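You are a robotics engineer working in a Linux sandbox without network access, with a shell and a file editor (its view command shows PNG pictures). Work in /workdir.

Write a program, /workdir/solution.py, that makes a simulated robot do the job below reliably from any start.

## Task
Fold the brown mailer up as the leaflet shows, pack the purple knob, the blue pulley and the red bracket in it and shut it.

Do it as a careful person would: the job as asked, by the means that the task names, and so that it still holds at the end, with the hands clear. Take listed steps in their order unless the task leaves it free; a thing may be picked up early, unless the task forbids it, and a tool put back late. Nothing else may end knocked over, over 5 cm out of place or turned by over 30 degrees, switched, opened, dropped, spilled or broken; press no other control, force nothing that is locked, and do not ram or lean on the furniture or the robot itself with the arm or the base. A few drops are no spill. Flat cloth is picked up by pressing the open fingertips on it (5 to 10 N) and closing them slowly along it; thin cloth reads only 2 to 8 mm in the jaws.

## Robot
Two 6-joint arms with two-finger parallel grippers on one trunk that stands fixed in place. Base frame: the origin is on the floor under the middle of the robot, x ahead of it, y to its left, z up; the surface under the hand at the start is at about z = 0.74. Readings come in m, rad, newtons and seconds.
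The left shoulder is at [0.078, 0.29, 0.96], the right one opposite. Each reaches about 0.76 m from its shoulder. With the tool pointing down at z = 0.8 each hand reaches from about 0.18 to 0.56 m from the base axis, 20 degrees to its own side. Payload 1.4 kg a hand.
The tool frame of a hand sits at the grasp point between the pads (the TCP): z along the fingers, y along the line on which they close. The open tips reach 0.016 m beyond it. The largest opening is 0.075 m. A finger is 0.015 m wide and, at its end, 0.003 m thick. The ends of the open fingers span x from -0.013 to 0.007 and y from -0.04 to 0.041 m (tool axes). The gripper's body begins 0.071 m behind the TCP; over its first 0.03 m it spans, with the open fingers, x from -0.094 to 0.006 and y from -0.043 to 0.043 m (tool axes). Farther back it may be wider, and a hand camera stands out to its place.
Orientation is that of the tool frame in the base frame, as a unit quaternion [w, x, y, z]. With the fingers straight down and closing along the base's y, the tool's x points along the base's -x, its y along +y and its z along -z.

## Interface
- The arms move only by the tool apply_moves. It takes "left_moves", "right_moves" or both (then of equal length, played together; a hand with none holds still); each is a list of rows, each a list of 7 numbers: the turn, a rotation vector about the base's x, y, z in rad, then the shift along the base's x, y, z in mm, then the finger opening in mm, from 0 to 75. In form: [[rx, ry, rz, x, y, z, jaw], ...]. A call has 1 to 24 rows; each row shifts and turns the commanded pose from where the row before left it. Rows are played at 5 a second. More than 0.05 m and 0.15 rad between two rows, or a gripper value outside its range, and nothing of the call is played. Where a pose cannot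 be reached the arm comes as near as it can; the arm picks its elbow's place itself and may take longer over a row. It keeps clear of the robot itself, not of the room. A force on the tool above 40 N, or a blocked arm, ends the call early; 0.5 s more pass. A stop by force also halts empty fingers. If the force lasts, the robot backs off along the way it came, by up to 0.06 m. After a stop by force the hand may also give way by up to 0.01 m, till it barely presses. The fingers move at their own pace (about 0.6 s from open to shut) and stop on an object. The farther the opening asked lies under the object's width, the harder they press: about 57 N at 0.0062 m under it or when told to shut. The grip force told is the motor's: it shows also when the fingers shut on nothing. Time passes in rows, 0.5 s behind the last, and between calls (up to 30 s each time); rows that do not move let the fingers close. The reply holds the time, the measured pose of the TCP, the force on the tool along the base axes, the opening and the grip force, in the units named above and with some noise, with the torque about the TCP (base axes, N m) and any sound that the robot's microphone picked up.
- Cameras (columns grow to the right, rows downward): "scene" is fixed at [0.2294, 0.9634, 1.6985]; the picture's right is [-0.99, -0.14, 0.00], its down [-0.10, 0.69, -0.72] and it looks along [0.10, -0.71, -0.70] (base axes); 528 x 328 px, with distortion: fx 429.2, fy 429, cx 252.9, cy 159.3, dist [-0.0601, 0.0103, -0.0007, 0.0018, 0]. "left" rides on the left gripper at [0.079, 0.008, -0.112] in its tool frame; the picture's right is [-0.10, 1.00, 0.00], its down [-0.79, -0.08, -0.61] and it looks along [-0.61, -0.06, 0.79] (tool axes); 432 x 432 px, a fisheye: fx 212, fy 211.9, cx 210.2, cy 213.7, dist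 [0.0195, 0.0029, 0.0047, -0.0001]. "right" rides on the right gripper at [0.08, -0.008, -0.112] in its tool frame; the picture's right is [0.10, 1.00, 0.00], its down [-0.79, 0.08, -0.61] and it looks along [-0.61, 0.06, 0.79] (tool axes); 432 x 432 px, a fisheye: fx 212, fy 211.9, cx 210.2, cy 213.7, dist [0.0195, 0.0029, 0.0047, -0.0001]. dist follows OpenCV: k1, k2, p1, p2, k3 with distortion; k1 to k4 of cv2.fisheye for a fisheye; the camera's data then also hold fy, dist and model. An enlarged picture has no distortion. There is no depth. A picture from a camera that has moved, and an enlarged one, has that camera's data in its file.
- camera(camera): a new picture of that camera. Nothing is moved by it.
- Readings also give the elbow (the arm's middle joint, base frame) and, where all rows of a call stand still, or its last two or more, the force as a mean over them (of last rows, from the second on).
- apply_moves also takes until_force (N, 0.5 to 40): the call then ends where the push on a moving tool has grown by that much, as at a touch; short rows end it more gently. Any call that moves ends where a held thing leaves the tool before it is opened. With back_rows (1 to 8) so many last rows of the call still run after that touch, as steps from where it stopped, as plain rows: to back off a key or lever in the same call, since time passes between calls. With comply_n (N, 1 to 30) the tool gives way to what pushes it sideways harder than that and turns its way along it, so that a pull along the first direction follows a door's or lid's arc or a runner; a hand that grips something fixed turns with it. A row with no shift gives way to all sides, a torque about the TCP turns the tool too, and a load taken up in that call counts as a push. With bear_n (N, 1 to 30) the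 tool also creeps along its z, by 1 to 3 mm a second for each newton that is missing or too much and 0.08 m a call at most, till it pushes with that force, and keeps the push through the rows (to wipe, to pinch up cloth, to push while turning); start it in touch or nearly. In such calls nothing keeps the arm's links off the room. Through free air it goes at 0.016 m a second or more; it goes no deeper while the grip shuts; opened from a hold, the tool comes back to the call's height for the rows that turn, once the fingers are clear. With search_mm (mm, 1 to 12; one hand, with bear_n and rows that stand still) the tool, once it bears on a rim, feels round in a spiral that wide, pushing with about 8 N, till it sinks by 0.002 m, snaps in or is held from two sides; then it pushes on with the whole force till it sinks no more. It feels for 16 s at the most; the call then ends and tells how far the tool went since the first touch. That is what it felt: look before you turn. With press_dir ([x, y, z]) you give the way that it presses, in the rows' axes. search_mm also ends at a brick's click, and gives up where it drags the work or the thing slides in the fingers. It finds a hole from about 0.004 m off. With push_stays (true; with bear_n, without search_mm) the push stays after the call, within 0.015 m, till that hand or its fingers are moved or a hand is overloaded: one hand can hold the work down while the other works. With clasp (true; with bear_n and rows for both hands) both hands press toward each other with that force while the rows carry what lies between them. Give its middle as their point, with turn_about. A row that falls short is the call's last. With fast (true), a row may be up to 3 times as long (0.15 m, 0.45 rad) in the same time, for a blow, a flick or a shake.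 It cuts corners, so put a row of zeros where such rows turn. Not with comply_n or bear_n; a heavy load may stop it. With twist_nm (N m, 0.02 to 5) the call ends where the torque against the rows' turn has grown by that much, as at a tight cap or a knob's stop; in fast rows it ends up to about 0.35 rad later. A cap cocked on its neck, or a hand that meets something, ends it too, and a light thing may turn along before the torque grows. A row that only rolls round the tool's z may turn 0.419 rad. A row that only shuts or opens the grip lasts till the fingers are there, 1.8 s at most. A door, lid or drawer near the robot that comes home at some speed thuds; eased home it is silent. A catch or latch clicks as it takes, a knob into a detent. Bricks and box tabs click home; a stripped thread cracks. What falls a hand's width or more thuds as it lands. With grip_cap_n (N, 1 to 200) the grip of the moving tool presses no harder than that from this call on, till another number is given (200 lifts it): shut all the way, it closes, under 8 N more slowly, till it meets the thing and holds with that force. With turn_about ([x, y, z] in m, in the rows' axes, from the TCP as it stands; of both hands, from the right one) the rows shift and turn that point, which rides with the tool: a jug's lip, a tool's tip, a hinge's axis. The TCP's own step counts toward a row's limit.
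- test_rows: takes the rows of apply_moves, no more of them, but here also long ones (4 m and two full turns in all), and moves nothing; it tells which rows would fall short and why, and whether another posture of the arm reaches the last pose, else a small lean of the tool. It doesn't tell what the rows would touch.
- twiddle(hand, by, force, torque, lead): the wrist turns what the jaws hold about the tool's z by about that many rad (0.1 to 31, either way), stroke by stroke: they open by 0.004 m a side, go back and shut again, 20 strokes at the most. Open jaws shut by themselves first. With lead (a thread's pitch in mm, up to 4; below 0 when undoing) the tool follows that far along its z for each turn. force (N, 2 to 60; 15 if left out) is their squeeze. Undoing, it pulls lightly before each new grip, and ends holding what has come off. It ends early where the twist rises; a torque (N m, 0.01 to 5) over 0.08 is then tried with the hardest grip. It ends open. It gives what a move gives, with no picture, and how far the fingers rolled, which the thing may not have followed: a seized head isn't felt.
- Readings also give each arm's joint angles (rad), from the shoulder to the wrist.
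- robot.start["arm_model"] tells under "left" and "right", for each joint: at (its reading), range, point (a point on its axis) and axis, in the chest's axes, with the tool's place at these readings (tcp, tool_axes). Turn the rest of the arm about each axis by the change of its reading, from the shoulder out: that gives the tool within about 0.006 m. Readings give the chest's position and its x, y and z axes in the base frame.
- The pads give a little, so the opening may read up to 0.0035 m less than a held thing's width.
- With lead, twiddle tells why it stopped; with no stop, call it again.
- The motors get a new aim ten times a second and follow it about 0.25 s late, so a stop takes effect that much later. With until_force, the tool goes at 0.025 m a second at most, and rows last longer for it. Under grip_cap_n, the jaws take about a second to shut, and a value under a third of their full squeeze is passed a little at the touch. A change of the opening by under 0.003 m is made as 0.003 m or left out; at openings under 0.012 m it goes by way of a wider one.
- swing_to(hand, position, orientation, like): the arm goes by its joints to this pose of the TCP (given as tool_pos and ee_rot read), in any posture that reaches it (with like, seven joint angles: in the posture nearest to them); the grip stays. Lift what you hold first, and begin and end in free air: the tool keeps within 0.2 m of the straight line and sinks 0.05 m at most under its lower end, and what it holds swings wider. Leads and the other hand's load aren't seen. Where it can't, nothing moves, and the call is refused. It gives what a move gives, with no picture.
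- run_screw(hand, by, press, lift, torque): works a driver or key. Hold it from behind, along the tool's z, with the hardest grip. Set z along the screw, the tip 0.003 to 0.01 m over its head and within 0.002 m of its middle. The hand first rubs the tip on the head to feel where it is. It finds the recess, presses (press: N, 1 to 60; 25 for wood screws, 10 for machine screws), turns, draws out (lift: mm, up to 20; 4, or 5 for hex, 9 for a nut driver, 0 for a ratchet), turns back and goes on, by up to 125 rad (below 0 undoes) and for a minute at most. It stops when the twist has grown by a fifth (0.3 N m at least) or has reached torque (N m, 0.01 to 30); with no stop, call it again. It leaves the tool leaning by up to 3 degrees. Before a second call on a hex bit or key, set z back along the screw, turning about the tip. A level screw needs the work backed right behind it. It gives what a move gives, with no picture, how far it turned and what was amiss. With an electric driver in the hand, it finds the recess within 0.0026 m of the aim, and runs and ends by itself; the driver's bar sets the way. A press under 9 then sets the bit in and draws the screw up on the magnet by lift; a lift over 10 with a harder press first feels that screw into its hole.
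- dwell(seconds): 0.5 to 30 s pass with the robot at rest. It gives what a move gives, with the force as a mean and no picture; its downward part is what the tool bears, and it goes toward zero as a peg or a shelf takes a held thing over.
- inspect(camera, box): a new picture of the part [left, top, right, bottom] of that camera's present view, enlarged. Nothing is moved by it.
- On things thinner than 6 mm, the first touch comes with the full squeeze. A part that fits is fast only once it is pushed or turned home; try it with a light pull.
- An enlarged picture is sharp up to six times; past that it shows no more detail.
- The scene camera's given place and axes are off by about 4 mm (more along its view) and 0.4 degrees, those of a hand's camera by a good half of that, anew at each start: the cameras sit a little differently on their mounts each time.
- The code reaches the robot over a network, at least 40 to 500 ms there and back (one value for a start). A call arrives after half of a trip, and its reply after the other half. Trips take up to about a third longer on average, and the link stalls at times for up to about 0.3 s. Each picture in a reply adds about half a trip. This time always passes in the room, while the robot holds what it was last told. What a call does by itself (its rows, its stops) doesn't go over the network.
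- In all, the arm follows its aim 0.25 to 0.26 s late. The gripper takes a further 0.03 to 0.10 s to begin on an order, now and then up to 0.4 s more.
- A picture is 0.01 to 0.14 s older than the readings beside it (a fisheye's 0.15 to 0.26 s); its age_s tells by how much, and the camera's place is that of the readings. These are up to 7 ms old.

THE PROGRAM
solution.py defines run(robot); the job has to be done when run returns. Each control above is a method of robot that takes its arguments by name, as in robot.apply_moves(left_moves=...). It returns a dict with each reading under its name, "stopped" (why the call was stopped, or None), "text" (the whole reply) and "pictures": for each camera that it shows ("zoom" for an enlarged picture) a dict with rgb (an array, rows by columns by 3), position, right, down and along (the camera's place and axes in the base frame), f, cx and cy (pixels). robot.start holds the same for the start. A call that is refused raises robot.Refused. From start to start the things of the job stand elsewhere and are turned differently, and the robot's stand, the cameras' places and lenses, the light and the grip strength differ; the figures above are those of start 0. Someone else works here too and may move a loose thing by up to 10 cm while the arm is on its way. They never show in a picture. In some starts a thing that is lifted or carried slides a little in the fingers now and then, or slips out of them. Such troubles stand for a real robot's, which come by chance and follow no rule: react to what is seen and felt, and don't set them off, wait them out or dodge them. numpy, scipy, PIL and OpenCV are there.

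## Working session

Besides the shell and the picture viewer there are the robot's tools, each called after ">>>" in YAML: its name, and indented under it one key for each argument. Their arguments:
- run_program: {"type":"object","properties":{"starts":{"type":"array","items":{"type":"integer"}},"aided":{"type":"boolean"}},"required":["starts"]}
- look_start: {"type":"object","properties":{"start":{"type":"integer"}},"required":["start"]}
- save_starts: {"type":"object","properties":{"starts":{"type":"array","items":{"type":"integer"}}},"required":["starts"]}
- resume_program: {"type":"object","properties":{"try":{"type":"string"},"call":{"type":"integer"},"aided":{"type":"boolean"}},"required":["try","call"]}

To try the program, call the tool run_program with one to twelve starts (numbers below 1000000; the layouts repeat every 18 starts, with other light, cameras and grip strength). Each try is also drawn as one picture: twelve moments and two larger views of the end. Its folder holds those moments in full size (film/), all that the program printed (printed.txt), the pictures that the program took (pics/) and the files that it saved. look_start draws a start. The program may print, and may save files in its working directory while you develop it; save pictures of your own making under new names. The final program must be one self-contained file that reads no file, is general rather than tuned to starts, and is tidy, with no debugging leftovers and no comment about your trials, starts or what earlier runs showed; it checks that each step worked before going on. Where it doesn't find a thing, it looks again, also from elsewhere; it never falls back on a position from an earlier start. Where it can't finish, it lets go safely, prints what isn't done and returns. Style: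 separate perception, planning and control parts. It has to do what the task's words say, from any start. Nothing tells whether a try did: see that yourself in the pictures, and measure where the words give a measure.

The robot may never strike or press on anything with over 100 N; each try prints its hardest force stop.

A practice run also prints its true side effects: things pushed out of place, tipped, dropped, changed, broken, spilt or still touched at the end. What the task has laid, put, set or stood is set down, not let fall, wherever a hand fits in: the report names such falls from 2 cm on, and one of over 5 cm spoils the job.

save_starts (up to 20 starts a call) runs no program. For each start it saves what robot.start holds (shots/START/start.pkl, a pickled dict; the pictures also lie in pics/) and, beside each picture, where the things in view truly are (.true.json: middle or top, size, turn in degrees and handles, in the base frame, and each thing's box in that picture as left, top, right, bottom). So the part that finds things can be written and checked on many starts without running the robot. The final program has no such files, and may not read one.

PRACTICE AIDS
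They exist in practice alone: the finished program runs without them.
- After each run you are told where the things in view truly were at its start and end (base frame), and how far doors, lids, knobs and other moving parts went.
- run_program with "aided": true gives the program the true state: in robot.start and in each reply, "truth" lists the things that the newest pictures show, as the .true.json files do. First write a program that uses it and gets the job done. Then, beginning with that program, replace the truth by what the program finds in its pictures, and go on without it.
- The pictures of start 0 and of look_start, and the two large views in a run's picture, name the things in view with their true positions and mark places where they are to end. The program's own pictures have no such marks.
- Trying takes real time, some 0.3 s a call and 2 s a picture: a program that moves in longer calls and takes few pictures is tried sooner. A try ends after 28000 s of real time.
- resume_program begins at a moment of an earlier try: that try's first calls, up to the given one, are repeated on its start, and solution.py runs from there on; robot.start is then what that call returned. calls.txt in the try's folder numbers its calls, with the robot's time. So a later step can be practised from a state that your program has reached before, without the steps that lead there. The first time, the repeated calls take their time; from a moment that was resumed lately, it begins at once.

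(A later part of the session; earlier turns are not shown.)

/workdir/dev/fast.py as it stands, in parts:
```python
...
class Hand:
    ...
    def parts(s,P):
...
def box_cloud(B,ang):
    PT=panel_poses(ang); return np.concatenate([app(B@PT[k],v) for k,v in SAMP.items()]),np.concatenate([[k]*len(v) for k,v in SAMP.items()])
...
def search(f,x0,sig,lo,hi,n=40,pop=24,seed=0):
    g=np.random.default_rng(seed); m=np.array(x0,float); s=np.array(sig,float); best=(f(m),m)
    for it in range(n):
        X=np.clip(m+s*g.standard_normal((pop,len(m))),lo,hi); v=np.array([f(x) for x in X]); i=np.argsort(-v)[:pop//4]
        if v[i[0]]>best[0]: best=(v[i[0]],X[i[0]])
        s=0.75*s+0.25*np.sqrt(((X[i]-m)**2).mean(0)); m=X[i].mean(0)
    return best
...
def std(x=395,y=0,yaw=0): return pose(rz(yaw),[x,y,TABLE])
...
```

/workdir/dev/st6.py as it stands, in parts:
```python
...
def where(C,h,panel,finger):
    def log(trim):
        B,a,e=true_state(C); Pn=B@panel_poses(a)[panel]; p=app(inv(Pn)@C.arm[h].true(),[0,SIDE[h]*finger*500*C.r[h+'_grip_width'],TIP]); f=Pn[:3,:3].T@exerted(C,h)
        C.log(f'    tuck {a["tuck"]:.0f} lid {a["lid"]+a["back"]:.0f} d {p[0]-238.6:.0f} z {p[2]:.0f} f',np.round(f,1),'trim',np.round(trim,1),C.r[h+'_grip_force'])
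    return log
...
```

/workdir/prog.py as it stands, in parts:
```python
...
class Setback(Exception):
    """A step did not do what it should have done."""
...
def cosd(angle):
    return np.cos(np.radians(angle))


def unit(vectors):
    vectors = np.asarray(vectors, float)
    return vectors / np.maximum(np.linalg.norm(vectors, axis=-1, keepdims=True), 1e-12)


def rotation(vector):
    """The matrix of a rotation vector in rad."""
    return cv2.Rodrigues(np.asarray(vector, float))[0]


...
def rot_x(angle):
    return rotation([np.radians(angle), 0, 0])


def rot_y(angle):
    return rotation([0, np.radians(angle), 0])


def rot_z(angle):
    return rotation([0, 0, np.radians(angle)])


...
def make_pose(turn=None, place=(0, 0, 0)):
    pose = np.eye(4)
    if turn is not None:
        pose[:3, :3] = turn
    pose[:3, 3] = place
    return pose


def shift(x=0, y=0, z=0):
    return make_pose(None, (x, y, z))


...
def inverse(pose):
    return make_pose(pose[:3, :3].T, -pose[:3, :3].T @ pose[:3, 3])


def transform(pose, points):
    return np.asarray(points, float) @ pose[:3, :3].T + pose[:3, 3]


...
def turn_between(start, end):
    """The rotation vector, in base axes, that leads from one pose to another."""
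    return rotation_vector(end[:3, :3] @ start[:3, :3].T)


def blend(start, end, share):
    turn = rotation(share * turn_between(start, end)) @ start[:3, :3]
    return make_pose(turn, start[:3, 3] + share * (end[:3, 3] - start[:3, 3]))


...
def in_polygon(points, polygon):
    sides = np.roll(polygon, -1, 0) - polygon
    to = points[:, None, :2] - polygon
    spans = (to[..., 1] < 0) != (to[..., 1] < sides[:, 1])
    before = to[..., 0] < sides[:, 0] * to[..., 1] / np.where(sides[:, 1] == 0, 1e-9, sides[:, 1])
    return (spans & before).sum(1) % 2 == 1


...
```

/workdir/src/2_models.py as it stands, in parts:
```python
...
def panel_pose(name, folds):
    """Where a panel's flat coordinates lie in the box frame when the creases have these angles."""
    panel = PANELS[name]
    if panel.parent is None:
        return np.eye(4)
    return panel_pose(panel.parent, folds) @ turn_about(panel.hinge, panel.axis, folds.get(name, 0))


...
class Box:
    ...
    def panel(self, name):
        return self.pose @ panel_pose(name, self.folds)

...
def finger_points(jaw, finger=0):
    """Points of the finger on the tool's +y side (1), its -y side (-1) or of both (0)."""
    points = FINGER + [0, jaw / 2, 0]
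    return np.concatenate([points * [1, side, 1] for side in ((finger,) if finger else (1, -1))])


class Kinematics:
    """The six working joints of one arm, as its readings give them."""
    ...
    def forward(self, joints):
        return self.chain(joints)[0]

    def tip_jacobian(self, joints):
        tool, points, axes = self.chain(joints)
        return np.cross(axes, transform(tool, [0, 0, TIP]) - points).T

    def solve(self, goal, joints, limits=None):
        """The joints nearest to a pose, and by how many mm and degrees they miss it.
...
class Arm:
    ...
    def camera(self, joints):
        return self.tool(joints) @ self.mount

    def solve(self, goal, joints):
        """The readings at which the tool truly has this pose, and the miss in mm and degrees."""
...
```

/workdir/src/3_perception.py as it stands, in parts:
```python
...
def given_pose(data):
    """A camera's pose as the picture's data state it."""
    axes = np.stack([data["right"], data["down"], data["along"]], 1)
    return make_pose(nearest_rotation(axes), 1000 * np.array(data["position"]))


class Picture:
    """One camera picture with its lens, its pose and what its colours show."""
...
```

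View /workdir/view/a.png

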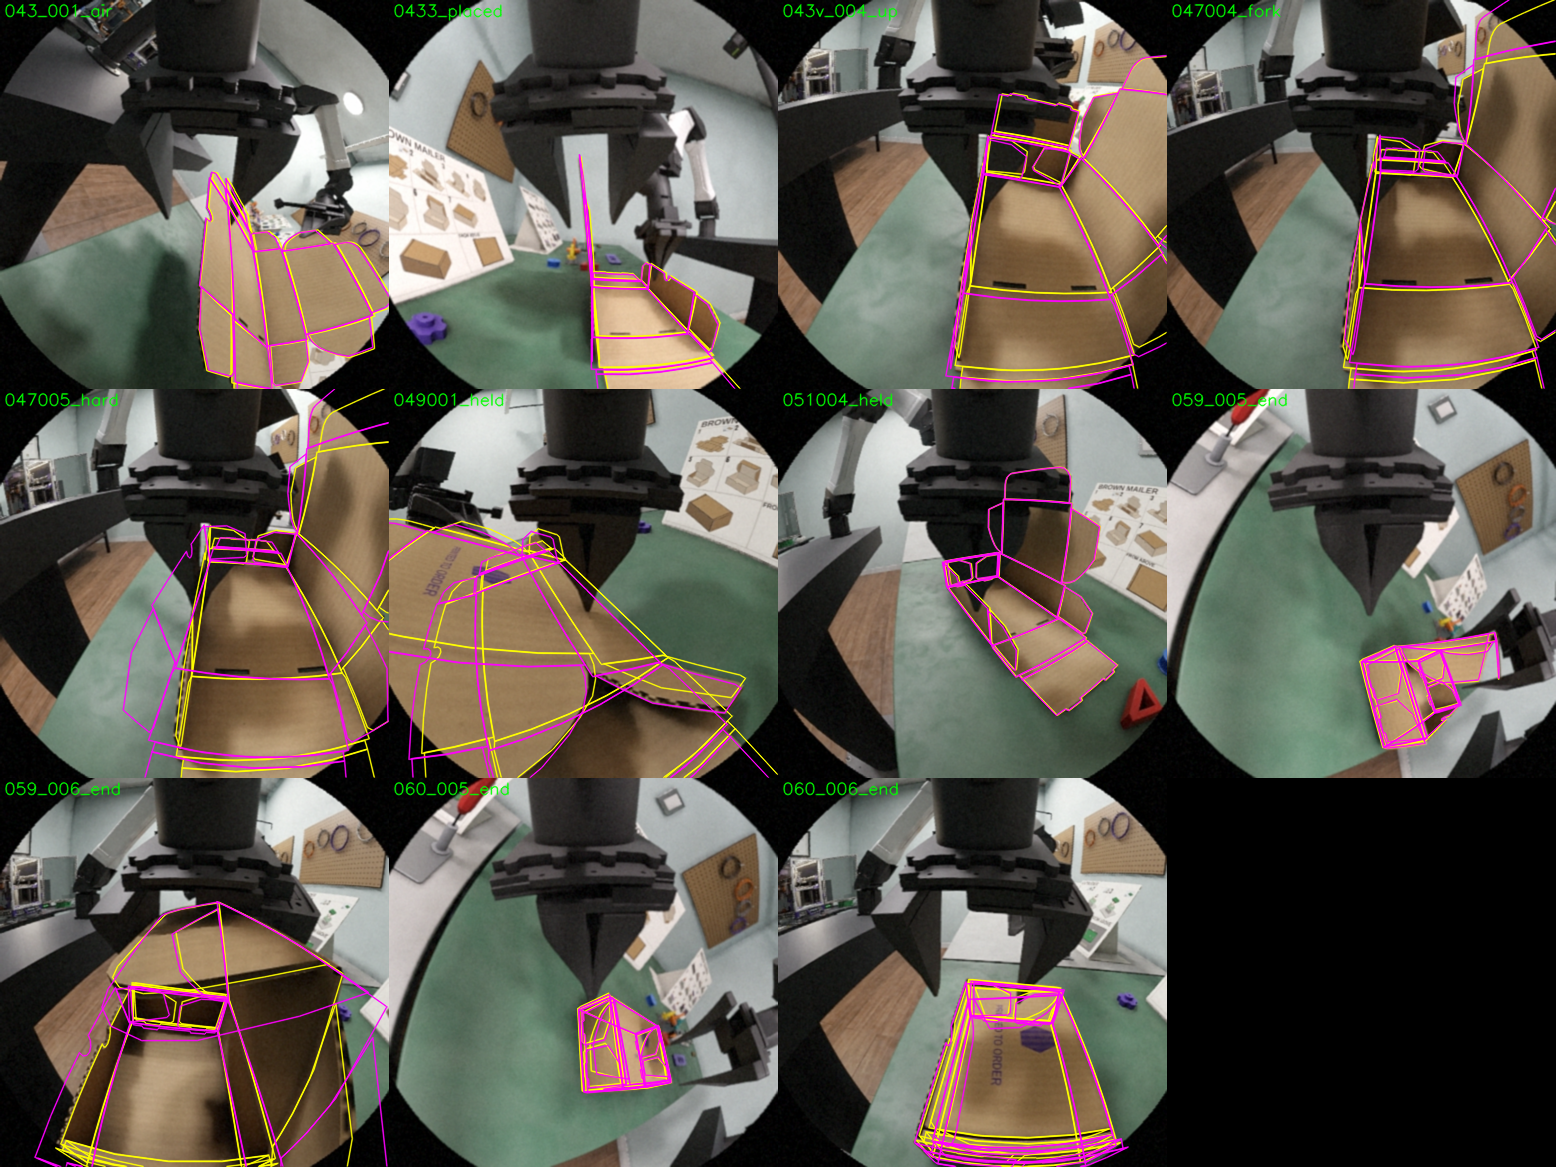

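```bash
cd /workdir && cat > src/4_control.py <<'E'
# ======================================================================================
# Control
# ======================================================================================

NO_PUSH = (0.0, 0.0, 0.0)
ROWS_PER_CALL = 24


@dataclass(frozen=True)
class Aim:
    """A true pose of the tool, its opening, the force that its tip exerts and the mm per row on the way there."""
    pose: np.ndarray
    jaw: float = 0.0
    push: np.ndarray = field(default_factory=lambda: np.zeros(3))
    step: float = 30.0

    def but(self, **changes):
        return replace(self, **changes)

    def eased(self):
        return replace(self, push=np.zeros(3))

    def backed_off(self, distance, step=25):
        return Aim(self.pose @ shift(z=-distance), self.jaw, step=step)

    def rows_to(self, goal):
        needs = (np.linalg.norm(goal.pose[:3, 3] - self.pose[:3, 3]) / goal.step,
                 np.linalg.norm(turn_between(self.pose, goal.pose)) / 0.11,
                 np.linalg.norm(goal.push - self.push) / 6, abs(goal.jaw - self.jaw) / 25)
        return max(1, int(np.ceil(max(needs))))

    def towards(self, goal, share):
        return Aim(blend(self.pose, goal.pose, share), self.jaw + share * (goal.jaw - self.jaw),
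                   self.push + share * (goal.push - self.push), goal.step)


def read_pose(reply, name):
    w, *axis = reply[name + "_ee_rot"]
    turn = unit(axis) * 2 * np.arctan2(np.linalg.norm(axis), w)
    return make_pose(rotation(turn), 1000 * np.array(reply[name + "_tool_pos"]))


class Hand:
    """One arm's readings and aims. Its joints are springs with friction, so the order lies beyond the aim."""

    STIFFNESS = np.array([80, 80, 80, 10, 10, 10.0])
    FRICTION_LAG = np.radians([0.35, 0.8, 0.8, 0.6, 0.45, 0.45])

    def __init__(self, name, start):
        self.name = name
        self.side = 1 if name == "left" else -1
        self.kinematics = Kinematics(start["arm_model"][name], 1000 * np.array(start["chest position"]))
        self.arm = Arm(self.kinematics, inverse(read_pose(start, name)) @ given_pose(start["pictures"][name]))
        self.travel = np.zeros(6)
        self.holding = False
        self.read(start)
        self.rest_here(self.width)

    def own(self, panel):
        """The name of this hand's panel of a pair."""
        return panel if self.side > 0 else panel + "_r"

    def read(self, reply):
        self.read_pose = read_pose(reply, self.name)
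        self.joints = self.kinematics.solve(self.read_pose, np.array(reply[self.name + "_joint angles"])[Kinematics.JOINTS])[0]
        self.width = 1000 * reply[self.name + "_grip_width"]

    def rest_here(self, jaw):
        self.commanded = self.order = self.read_pose
        self.aim_joints = self.joints
        self.aim = Aim(self.tool(), min(jaw, 75.0))

    def tool(self):
        return self.arm.tool(self.joints)

    def tip_error(self):
        return transform(self.tool(), [0, 0, TIP]) - transform(self.aim.pose, [0, 0, TIP])

    def learn(self, camera_pose):
        self.arm.learn(self.joints, camera_pose)
        self.aim = self.aim.but(pose=self.arm.tool(self.aim_joints))

    def orders(self, path):
        """For each aim the pose to command, its joints and the way in which they last turned."""
        joints = settled = self.aim_joints
        travel, orders = self.travel, []
        for aim in path:
            joints, miss, _ = self.arm.solve(aim.pose, joints)
            if miss > 3:
                raise Setback(f"the {self.name} arm cannot reach its aim")
            turning = np.abs(joints - settled) > np.radians(0.12)
            travel = np.where(turning, np.sign(joints - settled), 0.8 * travel)
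            settled = np.where(turning, joints, settled)
            lead = self.FRICTION_LAG * travel + aim.push @ self.kinematics.tip_jacobian(joints) / 1000 / self.STIFFNESS
            orders.append((self.kinematics.forward(np.clip(joints + lead, *self.kinematics.limits.T)), joints, travel))
        return orders

    def rows(self, poses, jaws):
        """The rows that lead through these commanded poses, and the pose at which they end."""
        rows, now = [], self.commanded
        for pose, jaw in zip(poses, jaws):
            turn, step = turn_between(now, pose), pose[:3, 3] - now[:3, 3]
            share = min(1, 0.148 / max(np.linalg.norm(turn), 1e-9), 49.5 / max(np.linalg.norm(step), 1e-9))
            now = make_pose(rotation(share * turn) @ now[:3, :3], now[:3, 3] + share * step)
            rows.append([float(number) for number in (*(share * turn), *(share * step), np.clip(jaw, 0, 75))])
        return rows, now


class Driver:
    """Plays aims on the robot and takes its pictures."""

    def __init__(self, robot):
        self.robot = robot
        self.hands = (Hand("left", robot.start), Hand("right", robot.start))
        self.clicks = 0

    def move(self, aims, wait=0):
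        """Leads each hand through its list of aims; lists of equal length keep in step. Then waits some rows."""
        paths = self._paths(aims, wait)
        orders = {hand: hand.orders(path) for hand, path in paths.items()}
        length, done, restarts = len(next(iter(paths.values()))), 0, 0
        while done < length:
            end = min(done + ROWS_PER_CALL, length)
            reply = self._play({hand: [(order[0], aim.jaw) for order, aim in zip(orders[hand][done:end], path[done:end])]
                                for hand, path in paths.items()}, end - done)
            stop = reply["stopped"]
            row = re.search(r"row (\d+)", stop or "")
            reached = done + int(row.group(1)) if row else end
            for hand, path in paths.items():
                hand.aim, (hand.order, hand.aim_joints, hand.travel) = path[reached - 1], orders[hand][reached - 1]
            if stop:
                self._after_stop(stop, restarts)
                restarts += 1
            done = reached - 1 if stop else end
            self._check_holds()

    def dwell(self, seconds):
        self._read(self.robot.dwell(seconds=seconds))
        self._check_holds()

    def picture(self, hand):
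        """A picture from a hand's camera, at the camera's true pose."""
        return Picture(self.robot.camera(camera=hand.name)["pictures"][hand.name], hand.arm.camera(hand.joints))

    def scene_picture(self):
        return Picture(self.robot.camera(camera="scene")["pictures"]["scene"])

    @staticmethod
    def _paths(aims, wait):
        counts = {hand: [start.rows_to(goal) for start, goal in zip([hand.aim] + goals, goals)]
                  for hand, goals in aims.items()}
        if len({len(goals) for goals in aims.values()}) == 1:
            counts = dict.fromkeys(aims, np.max(list(counts.values()), 0))
        paths = {hand: [start.towards(goal, (row + 1) / count)
                        for start, goal, count in zip([hand.aim] + goals, goals, counts[hand]) for row in range(count)]
                 for hand, goals in aims.items()}
        length = max(map(len, paths.values())) + wait
        return {hand: path + path[-1:] * (length - len(path)) for hand, path in paths.items()}

    def _play(self, orders, length):
        moves, ends = {}, {}
        for hand in self.hands:
            if hand in orders or not np.allclose(hand.order, hand.commanded, atol=1e-3):
                poses, jaws = zip(*orders.get(hand, [(hand.order, hand.aim.jaw)] * length))
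                moves[hand.name + "_moves"], ends[hand] = hand.rows(poses, jaws)
        if "fall short" in self.robot.test_rows(**moves)["text"]:
            raise Setback("an arm would meet the robot or the other arm")
        reply = self.robot.apply_moves(**moves)
        for hand, pose in ends.items():
            hand.commanded = pose
        self._read(reply)
        return reply

    def _read(self, reply):
        for hand in self.hands:
            hand.read(reply)
        self.clicks += str(reply.get("heard", "")).count("click")

    def _after_stop(self, stop, restarts):
        """Card that springs away from closing jaws stops a call too; only then does the move go on."""
        for hand in self.hands:
            hand.commanded = hand.read_pose
        if "left the tool" not in stop or restarts >= 4:
            for hand in self.hands:
                hand.rest_here(hand.aim.jaw)
            raise Setback(stop)

    def _check_holds(self):
        for hand in self.hands:
            if hand.holding and hand.width < 1:
                hand.holding = False
                raise Setback(f"the {hand.name} hand lost its hold")


E
cat > src/5_planning.py <<'E'
# ======================================================================================
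# Planning
# ======================================================================================

PAD_MIDDLE = np.array([-1.5, 0, TIP])


def attitude(yaw, lean_u=0, lean_v=0):
    """The tool pointing down with the blade's back at this yaw, its body then leaned toward u and v."""
    return rotation(np.radians([-lean_v, lean_u, 0])) @ rot_z(yaw) @ TOOL_DOWN


def square_attitude(yaw, lean_u=0, lean_v=0):
    """Like attitude, but at a yaw of 90 the pads stay parallel to the creases that run along v."""
    return rot_y(lean_u) @ rot_x(-lean_v) @ rot_z(yaw) @ TOOL_DOWN


def tip_pose(point, turn, jaw=0, finger=0):
    """The tool with one fingertip (0: the middle of both) over a point, its lowest corner at the point's height."""
    tip = PAD_MIDDLE + [0, finger * jaw / 2, 0]
    sides = (tip[1], tip[1] + 2.5 * finger) if finger else (-jaw / 2 - 2.5, jaw / 2 + 2.5)
    place = point - turn @ tip
    place[2] = point[2] - min((turn @ [x, y, TIP])[2] for x in (-7, 4) for y in sides)
    return make_pose(turn, place)


def behind(panel, folds, spot, turn, jaw=0, finger=0, gap=0):
    """The tool whose finger touches a panel's outer face, with the fingertip over a spot of the panel."""
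    frame = panel_pose(panel, folds)
    tool = make_pose(turn, transform(frame, [*spot, 0]) - turn @ (PAD_MIDDLE + [0, finger * jaw / 2, 0]))
    points = transform(inverse(frame) @ tool, finger_points(jaw, finger))
    depth = points[in_polygon(points, PANELS[panel].outline), 2].max()
    return shift(*(-(depth + gap) * frame[:3, 2])) @ tool


def viewing(camera, target):
    """The tool whose camera stands at one point and sees another, clear of its own fingers."""
    line = np.subtract(target, camera)
    lean = np.degrees(np.arctan2(np.hypot(line[0], line[1]), -line[2])) - 8
    turn = rot_z(np.degrees(np.arctan2(line[1], line[0]))) @ attitude(0, -lean)
    return make_pose(turn, camera - turn @ [79, 0, -112])


class Reach:
    """Makes aims for one hand from poses in a frame, as the left hand sees it."""

    def __init__(self, hand, frame):
        self.mirror = np.eye(4) if hand.side > 0 else MIRROR
        self.frame = frame @ self.mirror

    def vector(self, vector):
        return self.frame[:3, :3] @ np.asarray(vector, float)

    def local(self, pose):
        return inverse(self.frame) @ pose @ self.mirror

    def pose(self, tool, jaw=0, push=NO_PUSH, step=14):
        return Aim(self.frame @ tool @ self.mirror, jaw, self.vector(push), step)

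    def tip(self, point, turn, jaw=0, finger=0, push=NO_PUSH, step=30):
        return self.pose(tip_pose(point, turn, jaw, finger), jaw, push, step)

    def beside(self, aim, offset, step=30):
        return Aim(shift(*self.vector(offset)) @ aim.pose, aim.jaw, step=step)


class WingGrip:
    """The poses of a hand that pinches the lid's wing and so steers the lid and the back wall.

    The pads turn on the card as the wall comes up: 'twist' is the tool's turn about them.
    """

    PAD = np.array([-3, 0, 5.0])

    def __init__(self, hand):
        self.hand = hand
        self.along, self.aside = 182.0, 0.0

    def tool(self, back, wing, twist, lid=0):
        turn = rot_x(-90) @ rot_y(twist) @ TOOL_DOWN
        grip = make_pose(turn, [self.along, 120, CARD / 2] - turn @ self.PAD)
        return shift(y=self.aside) @ panel_pose("wing", {"back": back, "lid": lid, "wing": wing}) @ grip

    def aim(self, frame, back, wing, twist, lid=0, push=NO_PUSH, jaw=0, step=14):
        return Reach(self.hand, frame).pose(self.tool(back, wing, twist, lid), jaw, push, step)

    def refit(self, frame, back, wing, twist):
        """Takes over where the pads truly sit, given the pose that the hand was sent to."""
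        true = transform(Reach(self.hand, frame).local(self.hand.tool()), self.PAD)
        planned = transform(self.tool(back, wing, twist), self.PAD)
        radii = [np.hypot(point[0] - BACK_U, point[2] - CARD / 2) for point in (true, planned)]
        self.along += np.clip(radii[0] - radii[1], -6, 6)
        self.aside += np.clip(true[1] - planned[1], -12, 12)


class FrontGrip:
    """The poses of a hand that pinches the front wall."""

    def __init__(self, hand, v):
        self.hand = hand
        turn = rot_y(-90) @ square_attitude(-90, 0, 22)
        self.grip = make_pose(turn, [-92, v, CARD / 2] - turn @ PAD_MIDDLE)

    def aim(self, frame, front, push=NO_PUSH, jaw=0, step=14):
        return Reach(self.hand, frame).pose(panel_pose("front", {"front": front}) @ self.grip, jaw, push, step)

    def refit(self, frame):
        """Takes over where the pads truly sit; returns the wall's angle, which is that of the pads."""
        tool = Reach(self.hand, frame).local(self.hand.tool())
        front = np.degrees(np.arctan2(tool[0, 1], tool[2, 1]))
        self.grip = inverse(panel_pose("front", {"front": front})) @ tool
        return front


def curl_pose(outer, top, inner, lean_v, jaw=0, gap=None):
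    """The tool whose inner finger leads the inner wall round, and its opening.

    With a gap, the jaws open until the other finger stands that far off the outer wall.
    """
    folds = {"outer": outer, "top": top, "inner": inner}
    turn = attitude(0, np.interp(outer + top, [60, 135], [-12, -24]), lean_v)
    for _ in range(1 if gap is None else 4):
        tool = behind("inner", folds, (-22, INNER_V + 42), turn, jaw, -1)
        if gap is not None:
            points = transform(tool, finger_points(jaw, 1))
            low = points[points[:, 2] < max(60, points[:, 2].min() + 1)]
            jaw = float(np.clip(jaw + (99.7 + gap - low[:, 1].min()) / cosd(lean_v), 0, 74))
    return tool, jaw


def cage_pose(back, lid, tuck, lean_u, depth, jaw=None):
    """The tool with one fingertip on the tuck flap, so far from its crease, and the other finger on the lid."""
    folds = {"back": back, "lid": lid, "tuck": tuck}
    turn = square_attitude(-90, lean_u, 26)
    across = turn[:, 1] * np.sign(turn[0, 1])
    fingertip = transform(panel_pose("tuck", folds), [TUCK_U + depth, -10, 0])
    if jaw is None:
        frame = panel_pose("lid", folds)
        to_corner = transform(frame, [240, -10, 0]) - fingertip
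        jaw = float(np.clip(max(to_corner @ frame[:3, 2] / (across @ frame[:3, 2]), to_corner @ across), 8, 74))
    return make_pose(turn, fingertip + across * jaw / 2 - turn @ PAD_MIDDLE), jaw


def joint_margin(hand, poses):
    """How many degrees the tightest joint has to spare along these poses; negative if one is out of reach."""
    joints, margin = np.radians([20, 20, 90, 40, 90, 0]), np.inf
    low, high = hand.kinematics.limits.T
    for pose in poses:
        joints, miss, lean = hand.arm.solve(pose, joints)
        spare = np.degrees(np.minimum(joints - low, high - joints) - Arm.LIMIT_MARGIN)
        margin = min(margin, spare.min() - miss - lean)
    return margin


E
cat > /tmp/t5.py <<'E'
import sys; sys.path[:0]=['/workdir/dev']
from fast import *
# placing: search (u,v,yaw) for each lean
ang=dict(front=89,back=89,lid=1,**{k+n:v for n in 'LR' for k,v in dict(bear=90,fear=90,outer=90,top=83,inner=97).items()}); B=std(372,0); cl=box_cloud(B,ang)
P_,lab=cl; keep=lab!='floor'; cl=(P_[keep],lab[keep])
def f(u,v,yaw,lean,J=52):
    R=rz(yaw)@attitude(0,(-lean,0)); T=B@pose(R,np.array([u,v,12.5])-R@[-2,0,8]); H=Hand('left',T,J)
    o={k:d.min()-1.4 for k,d in H.parts(cl[0]).items()}; o['joint']=H.margin()+5; return o
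for lean in (14,22,30):
    print('lean',lean)
    for v in (0,30,40,50,58):
        best=max(((min(o.values()),u,yaw,min(o,key=o.get)) for u in range(-32,20,4) for yaw in range(-100,50,10) for o in [f(u,v,yaw,lean)]))
        b0=max(((min(o.values()),u,min(o,key=o.get)) for u in range(-32,20,4) for o in [f(u,v,0,lean)]))
        print('  v',v,'best %.0f u%d yaw%d %s'%best,'| yaw0 %.0f u%d %s'%b0)
E
python3 /tmp/t5.py
```

```text
lean 14
  v 0 best 10 u-28 yaw0 j5 | yaw0 10 u-28 j5
  v 30 best 10 u-32 yaw0 f+ | yaw0 10 u-32 f+
  v 40 best 2 u-24 yaw0 f+ | yaw0 2 u-24 f+
  v 50 best -3 u-16 yaw-60 rail+ | yaw0 -7 u-20 f+
  v 58 best -3 u-16 yaw-70 f- | yaw0 -9 u-8 f+
lean 22
  v 0 best 14 u-16 yaw0 f+ | yaw0 14 u-16 f+
  v 30 best 10 u-16 yaw0 f+ | yaw0 10 u-16 f+
  v 40 best 3 u-16 yaw10 f+ | yaw0 1 u-4 f+
  v 50 best -2 u-8 yaw-70 rail+ | yaw0 -7 u0 f+
  v 58 best -4 u-16 yaw-90 j5 | yaw0 -9 u12 f+
lean 30
  v 0 best 16 u-4 yaw0 f+ | yaw0 16 u-4 f+
  v 30 best 8 u-4 yaw10 f- | yaw0 8 u0 rail+
  v 40 best 5 u-8 yaw10 f+ | yaw0 0 u8 f+
  v 50 best -3 u-8 yaw-80 j5 | yaw0 -8 u8 f+
  v 58 best -6 u-32 yaw-90 f- | yaw0 -9 u8 f+
```

```bash
cd /workdir; ls; ls src dev; wc -l src/* dev/*.py
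```

```text
dev
pics
prog.py
runs
shots
solution.py
src
start0
view
dev:
__pycache__
armov.py
body.py
build.py
cal1.py
cal2.py
ctl.py
dry.py
fast.py
geo.py
grip.py
mont.py
montage.py
mv.py
o_ear.py
o_lid.py
o_lid2.py
opt.py
ov.py
plot.py
pnp.py
rect0.py
st2.py
st3.py
st4.py
st5.py
st6.py
steps.py
topv.py
tri.py
tru.py

src:
1_geometry.py
2_models.py
3_perception.py
4_control.py
5_planning.py
   128 src/1_geometry.py
   245 src/2_models.py
   283 src/3_perception.py
   194 src/4_control.py
   154 src/5_planning.py
     8 dev/armov.py
    22 dev/body.py
     3 dev/build.py
    19 dev/cal1.py
    21 dev/cal2.py
   202 dev/ctl.py
     5 dev/dry.py
    85 dev/fast.py
   141 dev/geo.py
    16 dev/grip.py
     7 dev/mont.py
    18 dev/montage.py
   173 dev/mv.py
    21 dev/o_ear.py
    31 dev/o_lid.py
    12 dev/o_lid2.py
    28 dev/opt.py
    18 dev/ov.py
    10 dev/plot.py
    46 dev/pnp.py
    20 dev/rect0.py
    31 dev/st2.py
    73 dev/st3.py
    67 dev/st4.py
    97 dev/st5.py
   144 dev/st6.py
   173 dev/steps.py
    13 dev/topv.py
    25 dev/tri.py
    37 dev/tru.py
  2570 total
```

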